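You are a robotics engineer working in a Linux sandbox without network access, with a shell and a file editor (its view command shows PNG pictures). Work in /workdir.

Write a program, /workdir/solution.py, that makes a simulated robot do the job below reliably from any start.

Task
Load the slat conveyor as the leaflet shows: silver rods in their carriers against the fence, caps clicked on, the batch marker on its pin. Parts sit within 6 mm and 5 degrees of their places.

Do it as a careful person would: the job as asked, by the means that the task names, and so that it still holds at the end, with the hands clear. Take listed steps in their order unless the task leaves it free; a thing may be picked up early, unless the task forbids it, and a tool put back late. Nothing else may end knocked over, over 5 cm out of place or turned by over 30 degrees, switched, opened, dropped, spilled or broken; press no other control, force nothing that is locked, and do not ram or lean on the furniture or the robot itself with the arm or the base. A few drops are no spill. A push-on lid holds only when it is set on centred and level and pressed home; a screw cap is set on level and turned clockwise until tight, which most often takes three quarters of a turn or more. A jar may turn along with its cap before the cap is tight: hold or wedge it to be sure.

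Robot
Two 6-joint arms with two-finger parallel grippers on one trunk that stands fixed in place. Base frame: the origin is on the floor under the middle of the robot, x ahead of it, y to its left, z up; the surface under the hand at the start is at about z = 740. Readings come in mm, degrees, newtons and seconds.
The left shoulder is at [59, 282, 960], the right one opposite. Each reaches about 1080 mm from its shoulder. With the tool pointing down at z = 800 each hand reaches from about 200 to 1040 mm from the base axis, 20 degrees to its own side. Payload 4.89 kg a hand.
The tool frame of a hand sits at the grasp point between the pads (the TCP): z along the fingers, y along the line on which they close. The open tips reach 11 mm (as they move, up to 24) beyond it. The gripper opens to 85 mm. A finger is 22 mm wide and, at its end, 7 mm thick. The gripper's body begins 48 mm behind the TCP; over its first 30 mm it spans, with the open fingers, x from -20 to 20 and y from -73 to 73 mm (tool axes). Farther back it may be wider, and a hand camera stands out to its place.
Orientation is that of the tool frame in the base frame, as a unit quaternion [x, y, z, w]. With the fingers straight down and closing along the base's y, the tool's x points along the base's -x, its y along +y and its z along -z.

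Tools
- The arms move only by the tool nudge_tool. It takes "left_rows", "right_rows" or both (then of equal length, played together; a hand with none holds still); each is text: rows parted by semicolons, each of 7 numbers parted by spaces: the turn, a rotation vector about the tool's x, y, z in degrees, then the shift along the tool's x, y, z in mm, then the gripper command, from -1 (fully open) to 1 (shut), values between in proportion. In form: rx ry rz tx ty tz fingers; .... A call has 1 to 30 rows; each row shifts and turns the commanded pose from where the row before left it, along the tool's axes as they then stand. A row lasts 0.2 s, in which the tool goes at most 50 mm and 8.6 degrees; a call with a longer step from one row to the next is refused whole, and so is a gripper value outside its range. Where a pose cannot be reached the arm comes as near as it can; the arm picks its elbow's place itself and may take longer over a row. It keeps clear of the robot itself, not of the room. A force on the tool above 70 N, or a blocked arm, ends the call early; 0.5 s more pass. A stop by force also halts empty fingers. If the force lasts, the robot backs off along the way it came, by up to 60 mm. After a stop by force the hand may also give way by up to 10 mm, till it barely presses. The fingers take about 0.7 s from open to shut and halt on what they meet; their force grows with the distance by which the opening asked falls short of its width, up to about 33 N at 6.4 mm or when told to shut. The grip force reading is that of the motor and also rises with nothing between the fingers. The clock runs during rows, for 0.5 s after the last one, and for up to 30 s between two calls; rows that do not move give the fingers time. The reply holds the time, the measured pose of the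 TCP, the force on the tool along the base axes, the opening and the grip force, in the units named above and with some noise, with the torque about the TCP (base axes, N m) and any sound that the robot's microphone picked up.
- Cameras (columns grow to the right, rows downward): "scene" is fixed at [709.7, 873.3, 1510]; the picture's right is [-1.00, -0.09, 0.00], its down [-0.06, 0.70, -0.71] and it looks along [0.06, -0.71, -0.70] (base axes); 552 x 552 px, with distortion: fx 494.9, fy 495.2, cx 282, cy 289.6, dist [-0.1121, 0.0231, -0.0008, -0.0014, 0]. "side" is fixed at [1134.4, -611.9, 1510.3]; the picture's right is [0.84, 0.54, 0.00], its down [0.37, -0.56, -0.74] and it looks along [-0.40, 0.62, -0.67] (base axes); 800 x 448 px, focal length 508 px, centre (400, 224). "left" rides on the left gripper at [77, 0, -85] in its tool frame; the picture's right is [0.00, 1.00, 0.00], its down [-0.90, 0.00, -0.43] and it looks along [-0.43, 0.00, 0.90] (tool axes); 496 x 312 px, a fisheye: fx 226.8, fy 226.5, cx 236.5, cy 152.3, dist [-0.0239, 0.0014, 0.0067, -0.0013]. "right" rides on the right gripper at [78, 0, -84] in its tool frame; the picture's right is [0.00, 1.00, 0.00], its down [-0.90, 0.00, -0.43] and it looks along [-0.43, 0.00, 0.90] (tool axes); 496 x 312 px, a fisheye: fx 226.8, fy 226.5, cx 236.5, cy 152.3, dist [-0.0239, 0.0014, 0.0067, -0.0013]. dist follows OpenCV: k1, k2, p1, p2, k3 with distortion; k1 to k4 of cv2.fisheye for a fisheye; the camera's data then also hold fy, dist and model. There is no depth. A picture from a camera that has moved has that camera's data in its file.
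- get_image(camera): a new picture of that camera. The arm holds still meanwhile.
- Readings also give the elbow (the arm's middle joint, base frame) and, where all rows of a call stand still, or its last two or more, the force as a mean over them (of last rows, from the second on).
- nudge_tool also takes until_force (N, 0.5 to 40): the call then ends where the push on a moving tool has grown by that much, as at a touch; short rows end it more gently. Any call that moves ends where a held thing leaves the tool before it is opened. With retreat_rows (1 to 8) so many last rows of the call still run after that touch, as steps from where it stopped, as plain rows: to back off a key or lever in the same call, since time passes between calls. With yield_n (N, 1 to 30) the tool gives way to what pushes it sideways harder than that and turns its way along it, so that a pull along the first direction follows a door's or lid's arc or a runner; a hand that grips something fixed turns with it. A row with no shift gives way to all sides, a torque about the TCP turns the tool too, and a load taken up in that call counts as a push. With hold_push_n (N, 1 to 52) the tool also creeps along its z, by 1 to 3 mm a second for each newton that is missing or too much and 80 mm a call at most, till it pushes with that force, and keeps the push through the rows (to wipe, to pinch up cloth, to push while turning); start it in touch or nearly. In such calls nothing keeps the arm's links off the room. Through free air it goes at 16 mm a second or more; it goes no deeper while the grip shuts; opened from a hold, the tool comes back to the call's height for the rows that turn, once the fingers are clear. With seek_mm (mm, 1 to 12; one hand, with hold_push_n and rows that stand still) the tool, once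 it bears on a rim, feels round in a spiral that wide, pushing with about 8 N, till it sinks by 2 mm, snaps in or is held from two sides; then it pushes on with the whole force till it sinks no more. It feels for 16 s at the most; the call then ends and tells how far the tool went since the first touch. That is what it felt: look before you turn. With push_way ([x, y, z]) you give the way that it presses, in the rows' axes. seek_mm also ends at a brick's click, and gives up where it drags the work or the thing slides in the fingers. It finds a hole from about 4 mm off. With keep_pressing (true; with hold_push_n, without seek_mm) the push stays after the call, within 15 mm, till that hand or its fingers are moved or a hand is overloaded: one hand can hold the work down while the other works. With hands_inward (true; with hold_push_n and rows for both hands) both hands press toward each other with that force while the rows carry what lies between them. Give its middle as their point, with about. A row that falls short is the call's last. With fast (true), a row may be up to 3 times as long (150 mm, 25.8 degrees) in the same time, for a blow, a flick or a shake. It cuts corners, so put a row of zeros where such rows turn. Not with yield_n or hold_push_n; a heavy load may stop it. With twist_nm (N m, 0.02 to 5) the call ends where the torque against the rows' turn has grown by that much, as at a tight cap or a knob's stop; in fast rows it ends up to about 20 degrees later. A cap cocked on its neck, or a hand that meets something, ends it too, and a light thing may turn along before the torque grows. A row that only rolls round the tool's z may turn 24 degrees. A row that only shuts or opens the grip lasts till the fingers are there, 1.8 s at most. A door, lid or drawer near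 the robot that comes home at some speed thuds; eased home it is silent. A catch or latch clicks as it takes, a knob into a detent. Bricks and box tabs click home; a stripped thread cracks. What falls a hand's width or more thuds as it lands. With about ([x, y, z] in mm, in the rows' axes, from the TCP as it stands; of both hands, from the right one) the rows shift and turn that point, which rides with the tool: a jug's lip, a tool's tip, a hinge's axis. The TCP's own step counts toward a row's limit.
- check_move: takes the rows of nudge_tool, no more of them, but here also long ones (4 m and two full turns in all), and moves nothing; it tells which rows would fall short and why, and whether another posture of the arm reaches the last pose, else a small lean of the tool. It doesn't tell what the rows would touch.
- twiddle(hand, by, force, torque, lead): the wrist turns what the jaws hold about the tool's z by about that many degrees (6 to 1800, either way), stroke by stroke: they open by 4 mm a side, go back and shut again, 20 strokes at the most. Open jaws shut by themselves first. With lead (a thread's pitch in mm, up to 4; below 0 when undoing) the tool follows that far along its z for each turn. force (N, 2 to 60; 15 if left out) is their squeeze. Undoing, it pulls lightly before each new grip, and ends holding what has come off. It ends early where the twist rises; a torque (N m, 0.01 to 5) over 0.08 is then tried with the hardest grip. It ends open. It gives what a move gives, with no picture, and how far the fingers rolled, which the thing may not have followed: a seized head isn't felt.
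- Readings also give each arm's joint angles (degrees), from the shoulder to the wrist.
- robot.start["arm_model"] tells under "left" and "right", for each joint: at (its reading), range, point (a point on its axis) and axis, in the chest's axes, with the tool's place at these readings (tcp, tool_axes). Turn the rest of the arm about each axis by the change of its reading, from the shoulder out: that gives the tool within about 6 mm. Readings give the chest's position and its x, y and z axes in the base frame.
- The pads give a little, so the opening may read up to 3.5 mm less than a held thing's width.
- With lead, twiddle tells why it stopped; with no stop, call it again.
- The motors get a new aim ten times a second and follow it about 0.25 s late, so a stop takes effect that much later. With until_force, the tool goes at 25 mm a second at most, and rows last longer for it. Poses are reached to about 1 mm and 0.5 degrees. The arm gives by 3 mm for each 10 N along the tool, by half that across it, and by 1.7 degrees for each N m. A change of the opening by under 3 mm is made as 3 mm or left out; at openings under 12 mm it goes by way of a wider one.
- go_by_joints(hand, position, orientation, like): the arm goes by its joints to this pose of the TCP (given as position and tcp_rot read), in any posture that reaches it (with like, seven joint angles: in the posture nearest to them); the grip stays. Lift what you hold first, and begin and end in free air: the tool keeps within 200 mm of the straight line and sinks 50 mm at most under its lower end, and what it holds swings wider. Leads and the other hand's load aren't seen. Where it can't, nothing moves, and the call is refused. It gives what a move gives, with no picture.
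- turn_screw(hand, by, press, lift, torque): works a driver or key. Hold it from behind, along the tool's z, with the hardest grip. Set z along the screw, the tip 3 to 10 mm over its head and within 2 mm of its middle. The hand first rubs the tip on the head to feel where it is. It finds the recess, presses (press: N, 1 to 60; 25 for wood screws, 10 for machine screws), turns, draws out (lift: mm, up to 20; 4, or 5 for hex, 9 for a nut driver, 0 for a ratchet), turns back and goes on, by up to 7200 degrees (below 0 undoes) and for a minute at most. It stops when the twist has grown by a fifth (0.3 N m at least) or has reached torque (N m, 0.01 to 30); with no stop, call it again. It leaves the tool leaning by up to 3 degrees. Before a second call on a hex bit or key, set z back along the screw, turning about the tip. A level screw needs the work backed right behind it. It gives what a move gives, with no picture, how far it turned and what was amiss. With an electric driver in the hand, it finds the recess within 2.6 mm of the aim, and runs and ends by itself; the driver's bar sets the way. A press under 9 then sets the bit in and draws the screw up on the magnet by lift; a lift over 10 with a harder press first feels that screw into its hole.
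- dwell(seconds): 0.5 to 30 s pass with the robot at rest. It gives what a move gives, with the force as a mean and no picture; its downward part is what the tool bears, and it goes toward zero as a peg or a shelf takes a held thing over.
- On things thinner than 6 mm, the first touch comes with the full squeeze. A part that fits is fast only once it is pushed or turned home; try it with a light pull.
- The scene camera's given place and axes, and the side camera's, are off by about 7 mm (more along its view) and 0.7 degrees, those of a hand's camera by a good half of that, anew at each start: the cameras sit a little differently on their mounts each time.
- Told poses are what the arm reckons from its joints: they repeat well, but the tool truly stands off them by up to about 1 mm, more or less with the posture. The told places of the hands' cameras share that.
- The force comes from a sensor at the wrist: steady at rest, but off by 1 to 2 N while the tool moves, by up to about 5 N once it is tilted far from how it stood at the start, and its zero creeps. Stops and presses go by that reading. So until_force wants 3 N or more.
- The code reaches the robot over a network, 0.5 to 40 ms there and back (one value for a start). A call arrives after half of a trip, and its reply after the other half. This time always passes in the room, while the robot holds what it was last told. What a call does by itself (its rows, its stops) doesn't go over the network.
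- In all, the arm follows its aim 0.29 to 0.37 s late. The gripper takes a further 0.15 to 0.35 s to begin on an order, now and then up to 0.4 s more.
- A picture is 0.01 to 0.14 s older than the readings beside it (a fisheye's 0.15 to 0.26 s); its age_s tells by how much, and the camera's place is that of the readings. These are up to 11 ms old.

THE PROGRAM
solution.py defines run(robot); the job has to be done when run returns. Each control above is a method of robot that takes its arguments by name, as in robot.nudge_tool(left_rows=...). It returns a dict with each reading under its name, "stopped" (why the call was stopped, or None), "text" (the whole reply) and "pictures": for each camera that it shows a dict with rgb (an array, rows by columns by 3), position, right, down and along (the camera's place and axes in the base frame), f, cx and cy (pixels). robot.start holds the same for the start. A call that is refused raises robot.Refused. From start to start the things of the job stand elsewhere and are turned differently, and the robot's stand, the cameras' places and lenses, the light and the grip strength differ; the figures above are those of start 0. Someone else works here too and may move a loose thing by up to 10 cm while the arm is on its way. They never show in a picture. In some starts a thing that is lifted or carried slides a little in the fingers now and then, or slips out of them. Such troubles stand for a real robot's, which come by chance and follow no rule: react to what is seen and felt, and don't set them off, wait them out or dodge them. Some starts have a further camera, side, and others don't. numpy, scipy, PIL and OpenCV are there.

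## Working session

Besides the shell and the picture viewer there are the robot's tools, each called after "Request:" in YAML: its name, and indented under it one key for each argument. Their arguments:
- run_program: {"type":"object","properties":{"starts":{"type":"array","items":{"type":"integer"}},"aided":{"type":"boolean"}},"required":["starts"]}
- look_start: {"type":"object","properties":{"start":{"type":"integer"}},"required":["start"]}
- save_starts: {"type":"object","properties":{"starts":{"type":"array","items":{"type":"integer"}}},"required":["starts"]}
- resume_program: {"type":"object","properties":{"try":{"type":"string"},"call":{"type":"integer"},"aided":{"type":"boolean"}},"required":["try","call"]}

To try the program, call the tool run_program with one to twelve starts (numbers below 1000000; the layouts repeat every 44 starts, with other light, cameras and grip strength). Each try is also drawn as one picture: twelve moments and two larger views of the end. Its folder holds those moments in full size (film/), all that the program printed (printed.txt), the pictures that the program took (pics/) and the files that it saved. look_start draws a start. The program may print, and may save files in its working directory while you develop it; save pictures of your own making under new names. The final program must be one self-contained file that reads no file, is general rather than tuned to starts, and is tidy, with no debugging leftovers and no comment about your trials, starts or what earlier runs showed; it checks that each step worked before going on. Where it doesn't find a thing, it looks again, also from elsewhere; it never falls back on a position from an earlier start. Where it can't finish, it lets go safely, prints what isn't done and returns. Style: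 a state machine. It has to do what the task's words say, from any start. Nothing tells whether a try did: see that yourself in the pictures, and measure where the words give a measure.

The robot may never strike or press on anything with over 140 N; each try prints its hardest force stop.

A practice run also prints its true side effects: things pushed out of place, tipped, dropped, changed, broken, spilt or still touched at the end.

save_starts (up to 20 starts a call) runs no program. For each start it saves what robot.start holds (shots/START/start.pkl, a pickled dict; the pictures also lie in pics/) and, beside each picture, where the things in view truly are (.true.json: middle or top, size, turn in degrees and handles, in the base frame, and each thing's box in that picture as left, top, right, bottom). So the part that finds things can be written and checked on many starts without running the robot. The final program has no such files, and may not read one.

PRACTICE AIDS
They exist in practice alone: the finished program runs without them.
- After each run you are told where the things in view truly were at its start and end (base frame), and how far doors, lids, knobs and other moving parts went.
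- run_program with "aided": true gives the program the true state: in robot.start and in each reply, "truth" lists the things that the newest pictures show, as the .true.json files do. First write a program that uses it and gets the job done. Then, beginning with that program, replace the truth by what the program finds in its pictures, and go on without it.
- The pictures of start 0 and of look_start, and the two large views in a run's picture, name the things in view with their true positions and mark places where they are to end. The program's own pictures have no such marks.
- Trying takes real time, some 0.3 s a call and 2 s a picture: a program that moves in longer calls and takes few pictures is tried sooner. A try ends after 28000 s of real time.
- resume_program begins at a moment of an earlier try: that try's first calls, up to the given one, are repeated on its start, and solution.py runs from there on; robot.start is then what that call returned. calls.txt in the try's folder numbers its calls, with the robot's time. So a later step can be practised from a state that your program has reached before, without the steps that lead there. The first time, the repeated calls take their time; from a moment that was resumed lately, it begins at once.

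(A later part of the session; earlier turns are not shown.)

```bash
cd /workdir/w; cat build.sh; wc -l src/*; cat src/s1_basics.py src/s2*.py
```

```text
#!/bin/bash
cd /workdir/w
if [ "$1" = final ]; then cat src/s*.py | grep -v '#DEV' > ../solution.py; else cat src/s*.py dev_log.py > ../solution.py; fi
python3 -m py_compile ../solution.py && wc -l ../solution.py; rm -rf ../__pycache__
  162 src/s1_basics.py
  157 src/s2_arm.py
  214 src/s3_solids.py
  228 src/s4_conveyor.py
  311 src/s5_parts.py
  225 src/s6_planning.py
  511 src/s7_job.py
 1808 total
"""Loads the slat conveyor: rods against the fence, marker on its pin, caps clicked on.

Lengths are in mm and angles in degrees. All planning is done in the conveyor's
frame: its origin is on the table midway between the wheels, X points at the
fence, Y at the pin and Z up. A tool pose is [X, Y, Z, yaw, pitch]. With yaw and
pitch 0 the fingers point down and close along Y; pitch swings them toward +X.
"""
import copy
import functools
import itertools
from dataclasses import dataclass, field, replace
from enum import Enum, auto

import cv2
import numpy as np
from scipy.ndimage import gaussian_filter1d
from scipy.optimize import least_squares
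from scipy.spatial.transform import Rotation

X, Y, Z = np.eye(3)

# The conveyor, and the load that the leaflet shows from the pin's end on.
TABLE_HEIGHT = 740.0
TABLE_AREA = np.array([[-315.0, -660.0], [420.0, 660.0]])
BELT_TOP, SLAT_PITCH = 75.2, 29.0
CARRIER_PLATES, CARRIER_HALF_WIDTH, NOTCH_BOTTOM = ((-45.8, -38.4), (32.5, 39.8)), 23.9, 91.3
WHEEL_FACES, WHEEL_Y, WHEEL_Z, WHEEL_RADIUS = (52.9, 61.3), 232.3, 40.7, 36.4
FENCE = np.array([[58.3, -225.0, 88.7], [63.4, 199.6, 125.0]])
LABEL = np.array([[-61.6, -100.2, 31.3], [-61.6, 100.2, 57.6]])
PIN, PIN_LENGTH = np.array([0.0, 203.0, BELT_TOP]), 24.0
SLOT_SIZES = (25, 20, 32, 20, 25, 32, 20)
SLOT_Y = (5 - 2 * np.arange(7)) * SLAT_PITCH
CAP_COLOURS = {20: "red", 25: "blue", 32: "yellow"}
ROD_LENGTH, NECK_LENGTH, NECK_STEP = 180.0, 17.0, 1.8
CAP_LENGTH, CAP_ENGAGED = 18.0, 15.5
MARKER_LENGTH, MARKER_SIZE = 62.0, 28
LEAFLET_WIDTH, LEAFLET_LENGTH, LEAFLET_LEAN = 420.0, 300.0, 30.0

FULL_OPENING = 85.0


def unit(v):
    v = np.asarray(v, float)
    return v / (np.linalg.norm(v, axis=-1, keepdims=True) + 1e-12)


def wrap(angle):
    return (angle + 180.0) % 360.0 - 180.0


def heading(v):
    return np.degrees(np.arctan2(v[1], v[0]))


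def level(angle):
    return np.array([np.cos(np.radians(angle)), np.sin(np.radians(angle)), 0.0])


def turn(vector):
    return cv2.Rodrigues(np.radians(np.asarray(vector, float)))[0]


def turn_between(first, second):
    """The rotation vector, in the first axes, that takes them to the second."""
    return np.degrees(Rotation.from_matrix(first.T @ second).as_rotvec())


def grid(*ranges):
    return np.stack(np.meshgrid(*ranges, indexing="ij"), -1).reshape(-1, len(ranges)).astype(float)


def tool_axes(pose):
    """The tool's x, y and z as columns, for one pose or a stack of them."""
    yaw, pitch = np.moveaxis(np.radians(np.asarray(pose, float)[..., 3:]), -1, 0)
    cy, sy, cp, sp = np.cos(yaw), np.sin(yaw), np.cos(pitch), np.sin(pitch)
    rows = ([-cp * cy, -sy, sp * cy], [-cp * sy, cy, sp * sy], [-sp, 0 * sp, -cp])
    return np.stack([np.stack(row, -1) for row in rows], -2)


def shifted(pose, shift):
    return pose + np.r_[shift, 0.0, 0.0]


def between(first, last, step, turn_step=8.3):
    """The poses after the first on the way to the last, in steps no longer than given."""
    change = last - first
    count = max(np.linalg.norm(change[:3]) / step, np.linalg.norm(change[3:]) / turn_step)
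    count = max(1, int(np.ceil(count)))
    return first + np.arange(1, count + 1)[:, None] / count * change


class Frame:
    """The conveyor's place in the robot's base frame: x, y, z and yaw."""

    def __init__(self, place):
        self.place = np.array(place, float)
        self.origin, self.axes = self.place[:3], turn(Z * self.place[3])

    def to_base(self, position, axes):
        return position @ self.axes.T + self.origin, self.axes @ axes

    def from_base(self, position, axes):
        return (position - self.origin) @ self.axes, self.axes.T @ axes


class Camera:
    """A picture with the place and the lens that it was taken with."""

    def __init__(self, picture):
        self.rgb = np.ascontiguousarray(picture["rgb"])
        self.position = np.array(picture["position"], float)
        u, _, vt = np.linalg.svd(np.array([picture[k] for k in ("right", "down", "along")], float).T)
        self.axes = u @ vt
        self.focal = np.array([picture["f"], picture.get("fy", picture["f"])], float)
        self.centre = np.array([picture["cx"], picture["cy"]], float)
        self.dist = np.array(picture.get("dist", np.zeros(5)), float)
        self.fisheye = picture.get("model") == "fisheye"
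        self.usable = np.ones(self.rgb.shape[:2], np.float32)
        self.channels = {}

    def placed(self, position, axes):
        other = copy.copy(self)
        other.position, other.axes = position, axes
        return other

    def nudged(self, twist):
        return self.placed(self.position + self.axes @ twist[:3], self.axes @ turn(twist[3:]))

    def within(self, frame):
        return self.placed(*frame.from_base(self.position, self.axes))

    def _stretch(self, square):
        terms = self.dist[:4] if self.fisheye else self.dist[[0, 1, 4]]
        return np.polyval(np.r_[terms[::-1], 1.0], np.minimum(square, 1.7))

    def project(self, points):
        local = (points - self.position) @ self.axes
        off = np.hypot(local[..., 0], local[..., 1]) + 1e-9
        radius = np.arctan2(off, local[..., 2]) if self.fisheye else off / np.maximum(local[..., 2], 1.0)
        scale = radius * self._stretch(radius ** 2) / off
        return local[..., :2] * scale[..., None] * self.focal + self.centre

    def rays(self, pixels):
        plane = (np.asarray(pixels, float) - self.centre) / self.focal
        seen = np.linalg.norm(plane, axis=-1, keepdims=True) + 1e-9
        radius = seen
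        for _ in range(8):
            radius = seen / self._stretch(radius ** 2)
        angle = radius if self.fisheye else np.arctan(radius)
        return np.concatenate([plane / seen * np.sin(angle), np.cos(angle)], -1) @ self.axes.T

    def on_level(self, pixels, height):
        rays = self.rays(pixels)
        return self.position + rays * (height - self.position[2]) / np.minimum(rays[..., 2:], -1e-3)


def sample(image, pixels):
    """The image's values at pixels of any array shape; zero outside."""
    flat = np.asarray(pixels, np.float32).reshape(-1, 2)
    padded = np.resize(flat, (len(flat) // 1024 + 1, 1024, 2)) if len(flat) else np.zeros((1, 1, 2), np.float32)
    values = cv2.remap(image, padded, None, cv2.INTER_LINEAR)
    return values.reshape(-1, *image.shape[2:])[:len(flat)].reshape(pixels.shape[:-1] + image.shape[2:])


# ---------------------------------------------------------------- the arms

class Trouble(Exception):
    """A step did not work out, so the scene has to be looked at again."""


class Reach:
    """Closed-form kinematics of one arm, enough to tell which poses it can take."""

    def __init__(self, start, name):
        model = start["arm_model"][name]
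        chest = np.array(start["chest axes"], float).T
        points = np.array(model["point"], float) @ chest.T + start["chest position"]
        tcp = chest @ model["tcp"] + start["chest position"]
        across, tool = unit(chest @ model["axis"][1]), unit(chest @ model["axis"][6])
        self.base = points[0]
        self.length = sum(np.linalg.norm(np.cross(points[a] - points[b], across)) for a, b in ((3, 1), (4, 3)))
        self.offset = (points[6] - points[0]) @ across
        self.wrist = np.linalg.norm(np.cross(points[6] - points[5], tool))
        self.hand = abs((points[5] - tcp) @ tool)
        self.roll_limit = model["range"][6][1]

    def solve(self, frame, poses):
        """Spare reach, spare roll and the centres of the wrist's housings for each pose."""
        poses = np.atleast_2d(poses)
        position, axes = frame.to_base(poses[:, :3], tool_axes(poses))
        closing, pointing = axes[..., 1], axes[..., 2]
        wrist = position - self.hand * pointing
        out = wrist - self.base
        span = np.maximum(np.hypot(out[:, 0], out[:, 1]), abs(self.offset) + 1)
        bearing = np.arctan2(out[:, 1], out[:, 0]) - np.arcsin(self.offset / span)
        across = np.stack([-np.sin(bearing), np.cos(bearing), 0 * bearing], -1)
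        link = unit(np.cross(pointing, across))
        knuckle = wrist - self.wrist * link
        forearm = knuckle - self.offset * across
        stretch = np.linalg.norm(forearm - self.base, axis=1)
        roll = np.degrees(np.arctan2(-(link * closing).sum(1), (np.cross(link, pointing) * closing).sum(1)))
        rough = poses[:, 3] + frame.place[3] - np.degrees(bearing)
        roll = rough + wrap(roll - rough)
        spare = np.minimum(self.length - stretch, stretch - 250.0)
        spare = np.where(np.abs((pointing * across).sum(1)) < 0.93, spare, -1.0)
        housings = (np.stack([wrist, knuckle, forearm], 1) - frame.origin) @ frame.axes
        return spare, self.roll_limit - np.abs(roll), housings

    def allows(self, frame, poses):
        spare, roll, _ = self.solve(frame, poses)
        return bool(spare.min() > 10.0 and roll.min() > 4.0)


class Arm:
    """Moves one hand through poses in the conveyor's frame and takes its pictures."""

    def __init__(self, robot, name, frame):
        self.robot, self.name, self.frame = robot, name, frame
        self.side = 1.0 if name == "left" else -1.0
        self.reach = Reach(robot.start, name)
        self.reading = robot.start
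        self.opening = FULL_OPENING
        self.mount = np.zeros(6)
        self.sounds = []
        self.pose = np.zeros(5)
        self._adopt_reading()

    @property
    def width(self):
        return self.reading[self.name + "_width"]

    @property
    def force(self):
        return np.array(self.reading[self.name + "_force"], float) @ self.frame.axes

    def measured(self):
        position = np.array(self.reading[self.name + "_position"], float)
        return self.frame.from_base(position, Rotation.from_quat(self.reading[self.name + "_tcp_rot"]).as_matrix())

    def reaches(self, poses):
        return self.reach.allows(self.frame, poses)

    def rebase(self, frame):
        self.aim = frame.from_base(*self.frame.to_base(*self.aim))
        self.frame = frame
        self._name_pose()

    def _adopt_reading(self):
        self.aim = self.measured()
        self._name_pose()

    def _name_pose(self):
        position, axes = self.aim
        yaw = self.pose[3] + wrap(heading(axes[:, 1]) - 90.0 - self.pose[3])
        self.pose = np.r_[position, yaw, np.degrees(np.arctan2(axes[:, 2] @ level(yaw), -axes[2, 2]))]

    def _send(self, rows, **options):
        fingers = 1.0 - 2.0 * self.opening / FULL_OPENING
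        text = "; ".join(" ".join(f"{value:.4f}" for value in (*row, fingers)) for row in rows)
        try:
            self.reading = self.robot.nudge_tool(**{self.name + "_rows": text}, **options)
        except self.robot.Refused as refusal:
            self._adopt_reading()
            raise Trouble(f"a move was refused ({refusal})") from None
        if self.reading.get("heard"):
            self.sounds.append(str(self.reading["heard"]))
        return self.reading["stopped"]

    def follow(self, poses, rest=0, **options):
        """Plays one row for each pose, and so many more at rest. Returns why it was stopped, or None."""
        poses = np.vstack([self.pose, self.pose, poses] + [poses[-1]] * rest)
        for first in range(0, len(poses) - 1, 30):
            part, rows = poses[first:first + 31], []
            for pose in part[1:]:
                (position, axes), self.aim = self.aim, (pose[:3], tool_axes(pose))
                rows.append(np.r_[turn_between(axes, self.aim[1]), (pose[:3] - position) @ axes])
            stopped = self._send(rows, **options)
            position, axes = self.measured()
            self.pose = part[-1]
            if stopped:
                line = np.vstack([between(a, b, 0.1, 0.2) for a, b in zip(part, part[1:])])
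                apart = np.linalg.norm(line[:, :3] - position, axis=1)
                self.pose = line[np.argmin(apart + 100 * np.linalg.norm(tool_axes(line) - axes, axis=(1, 2)))]
                self.aim = (self.pose[:3], tool_axes(self.pose))
            astray = np.linalg.norm(position - self.aim[0]), np.linalg.norm(turn_between(axes, self.aim[1]))
            if astray[0] > (4.0 if stopped else 10.0) + np.linalg.norm(self.force) / 2.5 or astray[1] > 3.5:
                self._adopt_reading()
                stopped = stopped or "the arm fell short"
            if stopped:
                return stopped
        if rest:
            self.aim = self.measured()
        return None

    def move(self, pose, step=25.0, **options):
        return self.follow(between(self.pose, pose, step), **options)

    def shift(self, shift, step=25.0, **options):
        return self.move(shifted(self.pose, shift), step, **options)

    def trim(self, pose, tolerance=0.4):
        """Corrects the aim until the measured pose is the given one."""
        for _ in range(4):
            position, axes = self.measured()
            twist = turn_between(axes, tool_axes(pose))
            if np.linalg.norm(pose[:3] - position) < tolerance and np.linalg.norm(twist) < 0.6:
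                break
            twist *= np.linalg.norm(twist) > 0.35
            self._send([np.r_[twist, (pose[:3] - position) @ axes], np.zeros(6)])
        self.pose, self.aim = pose, (pose[:3], tool_axes(pose))

    def grip(self, opening):
        self.opening = opening
        self._send([np.zeros(6)])
        return self.width

    def picture(self):
        """A picture at the place that the robot tells for its camera, in the base frame."""
        return Camera(self.robot.get_image(camera=self.name)["pictures"][self.name])
```

```bash
cd /workdir/w; cat src/s3*.py src/s4*.py
```

```text
# ---------------------------------------------------------------- solids

@dataclass(eq=False)
class Part:
    """A rod, a cap or the marker. Its axis points the way it is pushed home, as far as the evidence goes."""
    kind: str
    size: int
    centre: np.ndarray
    axis: np.ndarray
    evidence: float = 0.0

    @property
    def name(self):
        return {"rod": f"{self.size} mm rod", "cap": f"{CAP_COLOURS.get(self.size)} cap", "marker": "marker"}[self.kind]

    @property
    def colour(self):
        return {"rod": "silver", "cap": CAP_COLOURS.get(self.size), "marker": "green"}[self.kind]

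    @property
    def radius(self):
        return self.size / 2 + (self.kind == "cap")

    @property
    def half(self):
        return {"rod": ROD_LENGTH, "cap": CAP_LENGTH, "marker": MARKER_LENGTH}[self.kind] / 2

    @property
    def profile(self):
        """The outline as (station along the axis, radius), from the back to the front."""
        h, r = self.half, self.radius
        middle = {"rod": [(-h, r - NECK_STEP), (NECK_LENGTH - h, r - NECK_STEP), (NECK_LENGTH - h, r)],
                  "cap": [(-h, r)], "marker": [(-h, 6.0), (22.0 - h, r)]}[self.kind]
        return np.array([(-h, 0.0), *middle, (h, r), (h, 0.0)])

    @property
    def upright(self):
        return abs(self.axis[2]) > 0.9

    @property
    def drop(self):
        """How far the lowest point lies under the centre."""
        return self.half * abs(self.axis[2]) + self.radius * np.linalg.norm(self.axis[:2])

    def like(self, other):
        return (self.kind, self.size) == (other.kind, other.size)

    def radial(self, angles):
        first = unit(np.cross(self.axis, X if self.upright else Z))
        return np.cos(angles)[..., None] * first + np.sin(angles)[..., None] * np.cross(self.axis, first)

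    def skin(self):
        """Points spread over the surface."""
        stations = np.linspace(-self.half, self.half, int(self.half / 5) + 2)
        ring = self.radius * self.radial(np.arange(10) * np.pi / 5)
        return (self.centre + stations[:, None, None] * self.axis + ring).reshape(-1, 3)

    def distance(self, points):
        offset = points - self.centre
        along = offset @ self.axis
        aside = np.sqrt(np.maximum((offset ** 2).sum(-1) - along ** 2, 0.0))
        return extrusion(aside - self.radius, np.abs(along) - self.half)

    def carried(self, position, axes):
        """The part, given in a tool's axes, as it stands when the tool stands so."""
        return replace(self, centre=position + axes @ self.centre, axis=axes @ self.axis)

    def relative(self, position, axes):
        return replace(self, centre=(self.centre - position) @ axes, axis=self.axis @ axes)


def homes():
    """Where every part belongs."""
    rods = [Part("rod", size, np.array([FENCE[0, 0] - ROD_LENGTH / 2, y, NOTCH_BOTTOM + size / 2]), X)
            for size, y in zip(SLOT_SIZES, SLOT_Y)]
    caps = [Part("cap", rod.size, rod.centre - X * (rod.half + CAP_LENGTH / 2 - CAP_ENGAGED), X) for rod in rods]
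    return rods + [Part("marker", MARKER_SIZE, PIN + Z * MARKER_LENGTH / 2, -Z)] + caps


def extrusion(*gaps):
    """Signed distance to the common part of slabs or sections that cross at right angles."""
    return np.sqrt(sum(np.maximum(gap, 0.0) ** 2 for gap in gaps)) + np.minimum(np.maximum.reduce(gaps), 0.0)


def block(points, low, high):
    return extrusion(*(np.maximum(low[i] - points[..., i], points[..., i] - high[i]) for i in range(3)))


def crosses(start, ends):
    """Whether segments meet a convex solid, given how far their start and ends lie outside each of its faces."""
    share = start / np.where(start == ends, 1e-9, start - ends)
    enter, leave = np.where(start > ends, share, 0.0).max(-1), np.where(start <= ends, share, 1.0).min(-1)
    return (enter <= leave) & (np.minimum(start, ends) <= 0).all(-1)


def over_conveyor(eye, points):
    """Whether the lines of sight to the points pass through the conveyor's bounding box."""
    low, high = np.array([-70.0, -272.0, -5.0]), np.array([66.0, 272.0, 125.0])
    return crosses(*(np.concatenate([low - spot, spot - high], -1) for spot in (eye, points)))


BELT, CHASSIS, CARRIER, WHEEL, RAIL, OTHER, NOTHING = range(7)


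def conveyor_distances(points):
    """Signed distances to the belt, chassis, carriers, wheels, fence and the small fittings."""
    x, y, z = np.moveaxis(points, -1, 0)
    past_wheel = np.abs(y) - WHEEL_Y
    belt = extrusion(np.abs(x) - 51.0, np.hypot(np.maximum(past_wheel, 0.0), z - WHEEL_Z) - (BELT_TOP - WHEEL_Z))
    chassis = block(points, (-60.0, -WHEEL_Y + 20, 12.0), (60.0, WHEEL_Y - 20, 66.0))
    slot = np.clip(np.rint((SLOT_Y[0] - y) / (2 * SLAT_PITCH)), 0, len(SLOT_Y) - 1).astype(int)
    aside, notch = y - SLOT_Y[slot], np.array(SLOT_SIZES)[slot] / 2 + 1.0
    plates = np.minimum(*(np.maximum(low - x, x - high) for low, high in CARRIER_PLATES))
    above = z - NOTCH_BOTTOM - notch
    section = np.maximum(extrusion(np.abs(aside) - CARRIER_HALF_WIDTH, np.maximum(above - 4.0, 70.0 - z)),
                         notch - np.hypot(aside, np.minimum(above, 0.0)))
    round_wheel = np.hypot(past_wheel, z - WHEEL_Z)
    wheels = extrusion(np.maximum(WHEEL_FACES[0] - np.abs(x), np.abs(x) - WHEEL_FACES[1]), round_wheel - WHEEL_RADIUS)
    fittings = np.minimum.reduce([
        extrusion(np.abs(x) - 69.0, round_wheel - 7.0),
        extrusion(np.abs(x) - 83.0, np.abs(np.abs(y) - 165.0) - 15.0, z - 7.0),
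        extrusion(np.hypot(x - PIN[0], y - PIN[1]) - 5.0, np.abs(z - BELT_TOP) - PIN_LENGTH),
        block(points, (62.0, -272.0, 0.0), (118.0, -118.0, 75.0))])
    return np.stack([belt, chassis, extrusion(plates, section), wheels, block(points, *FENCE), fittings])


def material_seen(eye, targets, parts):
    """What the lines of sight through the targets meet first, and how far before the target."""
    ray = unit(targets - eye)
    span = np.linalg.norm(targets - eye, axis=1)
    depth = np.maximum(span - 220.0, 0.0)
    material = np.full(len(targets), NOTHING)
    going = np.arange(len(targets))
    for _ in range(70):
        points = eye + depth[going, None] * ray[going]
        gaps = conveyor_distances(points)
        gaps[OTHER] = np.minimum.reduce([gaps[OTHER]] + [part.distance(points) for part in parts])
        gap = gaps.min(0)
        material[going[gap < 0.15]] = gaps.argmin(0)[gap < 0.15]
        depth[going] += np.maximum(gap, 0.5) * (gap >= 0.15)
        going = going[(gap >= 0.15) & (depth[going] < span[going] + 90.0)]
    return material, span - depth


def hand_blocks(opening):
    """The hand as boxes (low, high) in the tool's axes, the fingers first."""
    w, tip = opening / 2, finger_tip(opening)
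    finger = [((-11, w, tip - 37.5), (11, w + 7.5, tip)),
              ((-11, w + 2, tip - 40), (11, w + 13, tip - 15)),
              ((-14, w + 2, tip - 58), (14, w + 26, tip - 38)),
              ((-19, 0.6 * w, -55), (19, w + 32, tip - 50)),
              ((-20, 20, -85), (20, max(66, w + 31), -55))]
    mirrored = [((low[0], -high[1], low[2]), (high[0], -low[1], high[2])) for low, high in finger]
    body = [((-22, -42, -85), (22, 42, -48)), ((-38, -38, -200), (38, 38, -85)), ((-54, -14, -122), (-30, 14, -82)),
            ((38, -14, -125), (66, 14, -100)), ((60, -22, -117), (98, 22, -80))]
    return np.array(finger + mirrored + body, float)


def finger_tip(opening):
    """How far the finger tips reach beyond the TCP."""
    return 57.15 * np.cos(np.arcsin(opening / 114.3 - 0.1)) - 32.4


@functools.lru_cache
def hand_skin(opening):
    """Points spread over the hand, closest together at the finger tips."""
    points = []
    for low, high in hand_blocks(opening):
        step = 7.5 if high[2] > -10 else 16.0
        cloud = grid(*(np.linspace(a, b, int(np.ceil((b - a) / step)) + 1) for a, b in zip(low, high)))
        points.append(cloud[((cloud == low) | (cloud == high)).any(1)])
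    return np.vstack(points)


@dataclass
class World:
    """Everything that the hand must keep clear of. The leaflet is the middle of its foot and its heading."""
    leaflet: np.ndarray
    parts: list = field(default_factory=list)

    def without(self, part):
        return World(self.leaflet, [other for other in self.parts if other is not part])

    def plus(self, *parts):
        return World(self.leaflet, [*self.parts, *parts])

    def leaflet_gaps(self, points):
        """How far points lie before the leaflet's face, above it and to either side of it."""
        offset, lean = points - np.r_[self.leaflet[:2], 0.0], np.radians(LEAFLET_LEAN)
        across = offset @ level(self.leaflet[2] + 90)
        return np.array([offset @ (Z * np.sin(lean) - level(self.leaflet[2]) * np.cos(lean)),
                         points[..., 2] - LEAFLET_LENGTH * np.cos(lean),
                         across - LEAFLET_WIDTH / 2, -across - LEAFLET_WIDTH / 2])

    def behind_leaflet(self, eye, points):
        return crosses(self.leaflet_gaps(eye) - 25.0, self.leaflet_gaps(points).T - 25.0)

    def distance(self, points):
        """Distance to the nearest thing other than the table; the leaflet counts with a margin."""
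        low, high = points.min(0) - 130.0, points.max(0) + 130.0
        near = [part for part in self.parts if (part.centre > low).all() and (part.centre < high).all()]
        return np.minimum.reduce([extrusion(*self.leaflet_gaps(points)) - 20.0, *conveyor_distances(points),
                                  *(part.distance(points) for part in near)])

    def clearance(self, poses, skin):
        """The least gap between the scene and a skin that rides with the tool through the poses."""
        poses = np.atleast_2d(poses)
        points = (poses[:, None, :3] + skin @ np.swapaxes(tool_axes(poses), 1, 2)).reshape(-1, 3)
        if points[:, 2].min() < 1.0:
            return points[:, 2].min() - 1.0
        points = points[(points[:, 2] < 200.0) | (points[:, 0] > 100.0)]
        return min(60.0, self.distance(points).min()) if len(points) else 60.0


# ---------------------------------------------------------------- seeing the conveyor

CHANNELS = {"light": (1 / 3, 1 / 3, 1 / 3), "dark": (-1 / 3, -1 / 3, -1 / 3), "orange": (1, -1, 0),
            "red": (1, -0.7, -0.3), "yellow": (0.5, 0.5, -1), "blue": (-0.8, -0.2, 1), "green": (-0.7, 1, -0.3)}
HUES = {"orange": (6, 17), "yellow": (20, 36), "green": (58, 82), "blue": (98, 122), "red": (168, 186)}


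def channel(camera, name):
    """The picture as one number a pixel, high where it has the named look."""
    if name not in camera.channels:
        camera.channels[name] = camera.rgb.astype(np.float32) @ np.array(CHANNELS[name], np.float32)
    return camera.channels[name]


def colour_mask(camera, name):
    hue, saturation, value = cv2.split(cv2.cvtColor(camera.rgb, cv2.COLOR_RGB2HSV))
    low, high = HUES[name]
    return (((hue.astype(int) - low) % 180 <= high - low) & (saturation > 95) & (value > 45)).astype(np.float32)


def hide_hand(camera, position, axes, opening, margin):
    """Marks the pixels that show the hand itself, or lie outside the lens, as of no use."""
    usable = np.zeros(camera.rgb.shape[:2], np.uint8)
    cv2.circle(usable, tuple(np.rint(camera.centre).astype(int)), int(1.04 * camera.focal[0]), 1, -1)
    for low, high in np.r_[hand_blocks(opening)[:10], [[(-20, -42, -85), (18, 42, -64)]]]:
        corners = grid(*np.stack([low - margin, (low + high) / 2, high + margin], 1))
        pixels = camera.project(position + corners @ axes.T)
        cv2.fillConvexPoly(usable, cv2.convexHull(np.rint(pixels).astype(np.int32)), 0)
    usable[:2], usable[-2:], usable[:, :2], usable[:, -2:] = 0, 0, 0, 0
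    camera.usable = usable.astype(np.float32)


def pixel_grid(camera):
    return np.stack(np.meshgrid(np.arange(camera.rgb.shape[1]), np.arange(camera.rgb.shape[0])), -1).astype(float)


def best_place(cameras, patterns, ranges, steps):
    """The place (x, y, yaw) on a grid at which weighted points best match their masks."""
    def pick(places):
        cos, sin = np.cos(np.radians(places[:, 2:])), np.sin(np.radians(places[:, 2:]))
        total = np.zeros(len(places))
        for points, weights, masks in patterns:
            spots = np.stack([places[:, :1] + cos * points[:, 0] - sin * points[:, 1],
                              places[:, 1:2] + sin * points[:, 0] + cos * points[:, 1],
                              0 * cos + points[:, 2]], -1)
            total += sum(sample(mask, camera.project(spots)) @ weights for camera, mask in zip(cameras, masks))
        return places[total.argmax()], total.max()

    place, score = pick(grid(*(np.arange(low, high, step) for (low, high), step in zip(ranges, steps))))
    for width in (2.0, 1.0, 0.5):
        place, score = pick(place + width * grid(*(np.linspace(-step, step, 11) for step in steps)))
    return place, score


def find_conveyor(cameras):
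    """A first guess of the conveyor's frame from its orange wheels and yellow fence, or None."""
    angle = np.radians(np.arange(-90, 91, 45))
    wheels = np.array([(58 * i, WHEEL_Y * j + 30 * np.sin(a), WHEEL_Z + 33 * np.cos(a))
                       for i in (-1, 1) for j in (-1, 1) for a in angle])
    fence = np.linspace((60, FENCE[0, 1] + 5, 112), (60, FENCE[1, 1] - 5, 112), 12)
    patterns = [(points + Z * TABLE_HEIGHT, np.full(len(points), 1 / len(points)),
                 [cv2.GaussianBlur(colour_mask(camera, name), (0, 0), 2.5) for camera in cameras])
                for points, name in ((wheels, "orange"), (fence, "yellow"))]
    place, score = best_place(cameras, patterns, ((650, 1200), (-320, 320), (-30, 31)), (15, 20, 3))
    return Frame([place[0], place[1], TABLE_HEIGHT, place[2]]) if score > 0.6 else None


def find_leaflet(cameras):
    """The middle of the leaflet's foot, and the heading in which it leans."""
    slope = np.array([np.sin(np.radians(LEAFLET_LEAN)), 0.0, np.cos(np.radians(LEAFLET_LEAN))])
    half, points, weights = LEAFLET_WIDTH / 2, [], []
    for inset, weight in ((6.0, 1.0), (24.0, 1.0), (-6.0, -1.0), (-24.0, -1.0)):
        rim = [(side * (half - inset), up) for side in (-1, 1) for up in np.linspace(20, LEAFLET_LENGTH - 20, 7)]
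        rim += [(across, up) for across in np.linspace(20 - half, half - 20, 8) for up in (inset, LEAFLET_LENGTH - inset)]
        points += [Y * across + slope * up for across, up in rim]
        weights += [weight] * len(rim)
    masks = []
    for camera in cameras:
        paper = cv2.morphologyEx(camera.rgb.min(2), cv2.MORPH_CLOSE, np.ones((15, 15), np.uint8)).astype(np.float32)
        paper = np.clip(paper / np.percentile(paper, 96) * 8 - 5.6, -1, 1) * camera.usable
        paper[over_conveyor(camera.position, camera.position + 2000 * camera.rays(pixel_grid(camera)))] = 0.0
        masks.append(cv2.GaussianBlur(paper, (0, 0), 2.0))
    patterns = [(np.array(points), np.array(weights), masks)]
    return best_place(cameras, patterns, ((90, 330), (-260, 261), (-40, 41)), (12, 16, 5))[0]


def conveyor_edges():
    """Points on the conveyor's sharp edges, their tangents and what each one outlines."""
    points, tangents, kinds = [], [], []

    def line(kind, first, last, count):
        first, last = np.array(first, float), np.array(last, float)
        points.extend(first + (np.arange(count)[:, None] + 0.5) / count * (last - first))
        tangents.extend([unit(last - first)] * count)
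        kinds.extend([kind] * count)

    def arc(kind, centre, radius, degrees):
        for angle in np.radians(degrees):
            points.append(np.array(centre) + radius * np.array([0.0, np.sin(angle), np.cos(angle)]))
            tangents.append(np.array([0.0, np.cos(angle), -np.sin(angle)]))
            kinds.append(kind)

    for y in np.arange(-7, 8) * SLAT_PITCH:
        line(BELT, (-30, y, BELT_TOP), (28, y, BELT_TOP), 5)
    for (size, y), x in itertools.product(zip(SLOT_SIZES, SLOT_Y), np.ravel(CARRIER_PLATES)):
        line(CARRIER, (x, y - 20, BELT_TOP), (x, y + 20, BELT_TOP), 4)
        for side in (y - CARRIER_HALF_WIDTH, y + CARRIER_HALF_WIDTH):
            line(CARRIER, (x, side, BELT_TOP + 3), (x, side, BELT_TOP + 26), 3)
        arc(CARRIER, (x, y, NOTCH_BOTTOM + size / 2 + 1), size / 2 + 1, np.linspace(110, 250, 7))
    for x, i, j in itertools.product(WHEEL_FACES, (-1, 1), (-1, 1)):
        arc(WHEEL, (i * x, j * WHEEL_Y, WHEEL_Z), WHEEL_RADIUS, np.arange(0, 360, 10))
    (x0, y0, z0), (x1, y1, z1) = FENCE
    for x, z in itertools.product((x0, x1), (z0, z1)):
        line(RAIL, (x, y0, z), (x, y1, z), 36)
    for x, y in itertools.product((x0, x1), (y0, y1)):
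        line(RAIL, (x, y, z0), (x, y, z1), 6)
    (x, y0, z0), (_, y1, z1) = LABEL
    for first, last, count in (((x, y0, z0), (x, y1, z0), 20), ((x, y0, z1), (x, y1, z1), 20),
                               ((x, y0, z0), (x, y0, z1), 4), ((x, y1, z0), (x, y1, z1), 4)):
        line(CHASSIS, first, last, count)
    return np.array(points), np.array(tangents), np.array(kinds)


EDGES = conveyor_edges()
EDGE_CHANNELS = {BELT: "light", CHASSIS: "light", CARRIER: "dark", WHEEL: "orange", RAIL: "yellow"}


def visible_edges(camera, parts):
    """The edge points that this camera can see: place, tangent, way to the inside, and kind."""
    keep = sample(camera.usable, camera.project(EDGES[0])) > 0.99
    points, tangents, kinds = (values[keep] for values in EDGES)
    sight = unit(points - camera.position)
    across = unit(np.cross(tangents, sight))
    material, early = material_seen(camera.position, np.vstack([points + 1.6 * across, points - 1.6 * across]), parts)
    material, early = material.reshape(2, -1), early.reshape(2, -1)
    own = (material == kinds) & (np.abs(early) < 9.0)
    outline = (own[0] != own[1]) & (material[0] != material[1]) & (early.max(0) < 9.0)
    inward = across * np.where(own[0], 1.0, -1.0)[:, None]
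    label = kinds == CHASSIS
    inward[label] = across[label] * np.sign(((LABEL.mean(0) - points[label]) * across[label]).sum(1))[:, None]
    keep = np.where(label | (kinds == BELT), own.all(0), outline) & ~(label & (sight[:, 0] < 0.35))
    return points[keep], tangents[keep], inward[keep], kinds[keep]


def edge_normals(camera, points, tangents, inward):
    pixels = camera.project(points)
    run = unit(camera.project(points + tangents) - pixels)
    normals = np.stack([-run[:, 1], run[:, 0]], 1)
    return pixels, normals * np.sign(((camera.project(points + inward) - pixels) * normals).sum(1))[:, None]


def locate_edges(camera, image, pixels, normals, window, line=False, least=6.0):
    """Looks along the normals for the steepest rise, or for a dark line. Returns pixels and which were found."""
    steps = np.arange(-window - 3, window + 3.01, 0.25)
    track = pixels[:, None] + steps[:, None] * normals[:, None]
    profile = sample(image, track)
    response = gaussian_filter1d(profile, 3, axis=1, order=1 + line, truncate=5.0) * (16 if line else 4)
    response = response[:, 12:-12] * (sample(camera.usable, track[:, 12:-12]) > 0.5)
    best = response.argmax(1)
    found = (best > 0) & (best < response.shape[1] - 1) & (response.max(1) > least)
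    best = np.clip(best, 1, response.shape[1] - 2)
    before, peak, after = (response[np.arange(len(best)), best + i] for i in (-1, 0, 1))
    offset = steps[12:-12][best] + 0.125 * (before - after) / np.minimum(before - 2 * peak + after, -1e-6)
    return pixels + offset[:, None] * normals, found & (before != 0) & (after != 0)


def match_edges(camera, edges, window):
    """Pairs edge points with where the picture shows them. Wide searches use the coloured edges only."""
    points, tangents, inward, kinds = edges
    pixels, normals = edge_normals(camera, points, tangents, inward)
    found = np.zeros(len(points), bool)
    for kind, name in EDGE_CHANNELS.items():
        these = kinds == kind
        if these.any() and (window <= 4 or kind in (WHEEL, RAIL)):
            pixels[these], found[these] = locate_edges(camera, channel(camera, name), pixels[these], normals[these],
                                                       window, line=kind == BELT)
    return points[found], pixels[found], normals[found]


def misfit(camera, points, pixels, normals):
    return ((camera.project(points) - pixels) * normals).sum(1)


def soften(errors, scale):
    """Errors in units of their spread, with outliers weighing little."""
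    return np.sign(errors) * np.sqrt(np.log1p((errors / scale) ** 2)) * min(scale / 0.6, 1.0)


def calibrate(frame, shots):
    """Fits the conveyor's frame and the mounts of the hand cameras to (hand index, camera) pairs."""
    count = len(shots)
    spread = np.r_[30, 30, 4, 3, np.tile([5, 5, 5, 0.5, 0.5, 0.5], 2), np.tile([0.4] * 3 + [0.05] * 3, count)]

    def unpack(values):
        values = values * spread
        place, twists = Frame(frame.place + values[:4]), values[4:].reshape(-1, 6)
        cameras = [camera.nudged(twists[hand] + twists[2 + i]).within(place) for i, (hand, camera) in enumerate(shots)]
        return place, twists[:2], cameras

    def errors(values):
        fits = [misfit(camera, *match) for camera, match in zip(unpack(values)[2], matches)]
        return np.r_[soften(np.concatenate(fits), window / 4), values]

    values = np.zeros(len(spread))
    for window in (16, 8, 4, 2.5, 1.5):
        cameras = unpack(values)[2]
        if window in (16, 4):
            edges = [visible_edges(camera, []) for camera in cameras]
        matches = [match_edges(camera, seen, window) for camera, seen in zip(cameras, edges)]
        values = least_squares(errors, values, max_nfev=6).x
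    place, mounts, cameras = unpack(values)
    close = sum((np.abs(misfit(camera, *match)) < 0.6).sum() for camera, match in zip(cameras, matches))
    return place, mounts, cameras, close / max(1, sum(len(seen[0]) for seen in edges))


def register(camera, parts):
    """Corrects a hand camera's place by the conveyor's edges in its picture."""
    spread = np.array([1.0, 1.0, 1.0, 0.1, 0.1, 0.1])
    edges, values = visible_edges(camera, parts), np.zeros(6)
    if len(edges[0]) < 30:
        return camera
    for window in (3.0, 1.5):
        match = match_edges(camera.nudged(values * spread), edges, window)
        values = least_squares(lambda v: np.r_[soften(misfit(camera.nudged(v * spread), *match), window / 4), v],
                               values, max_nfev=8).x
    return camera.nudged(values * spread)
```

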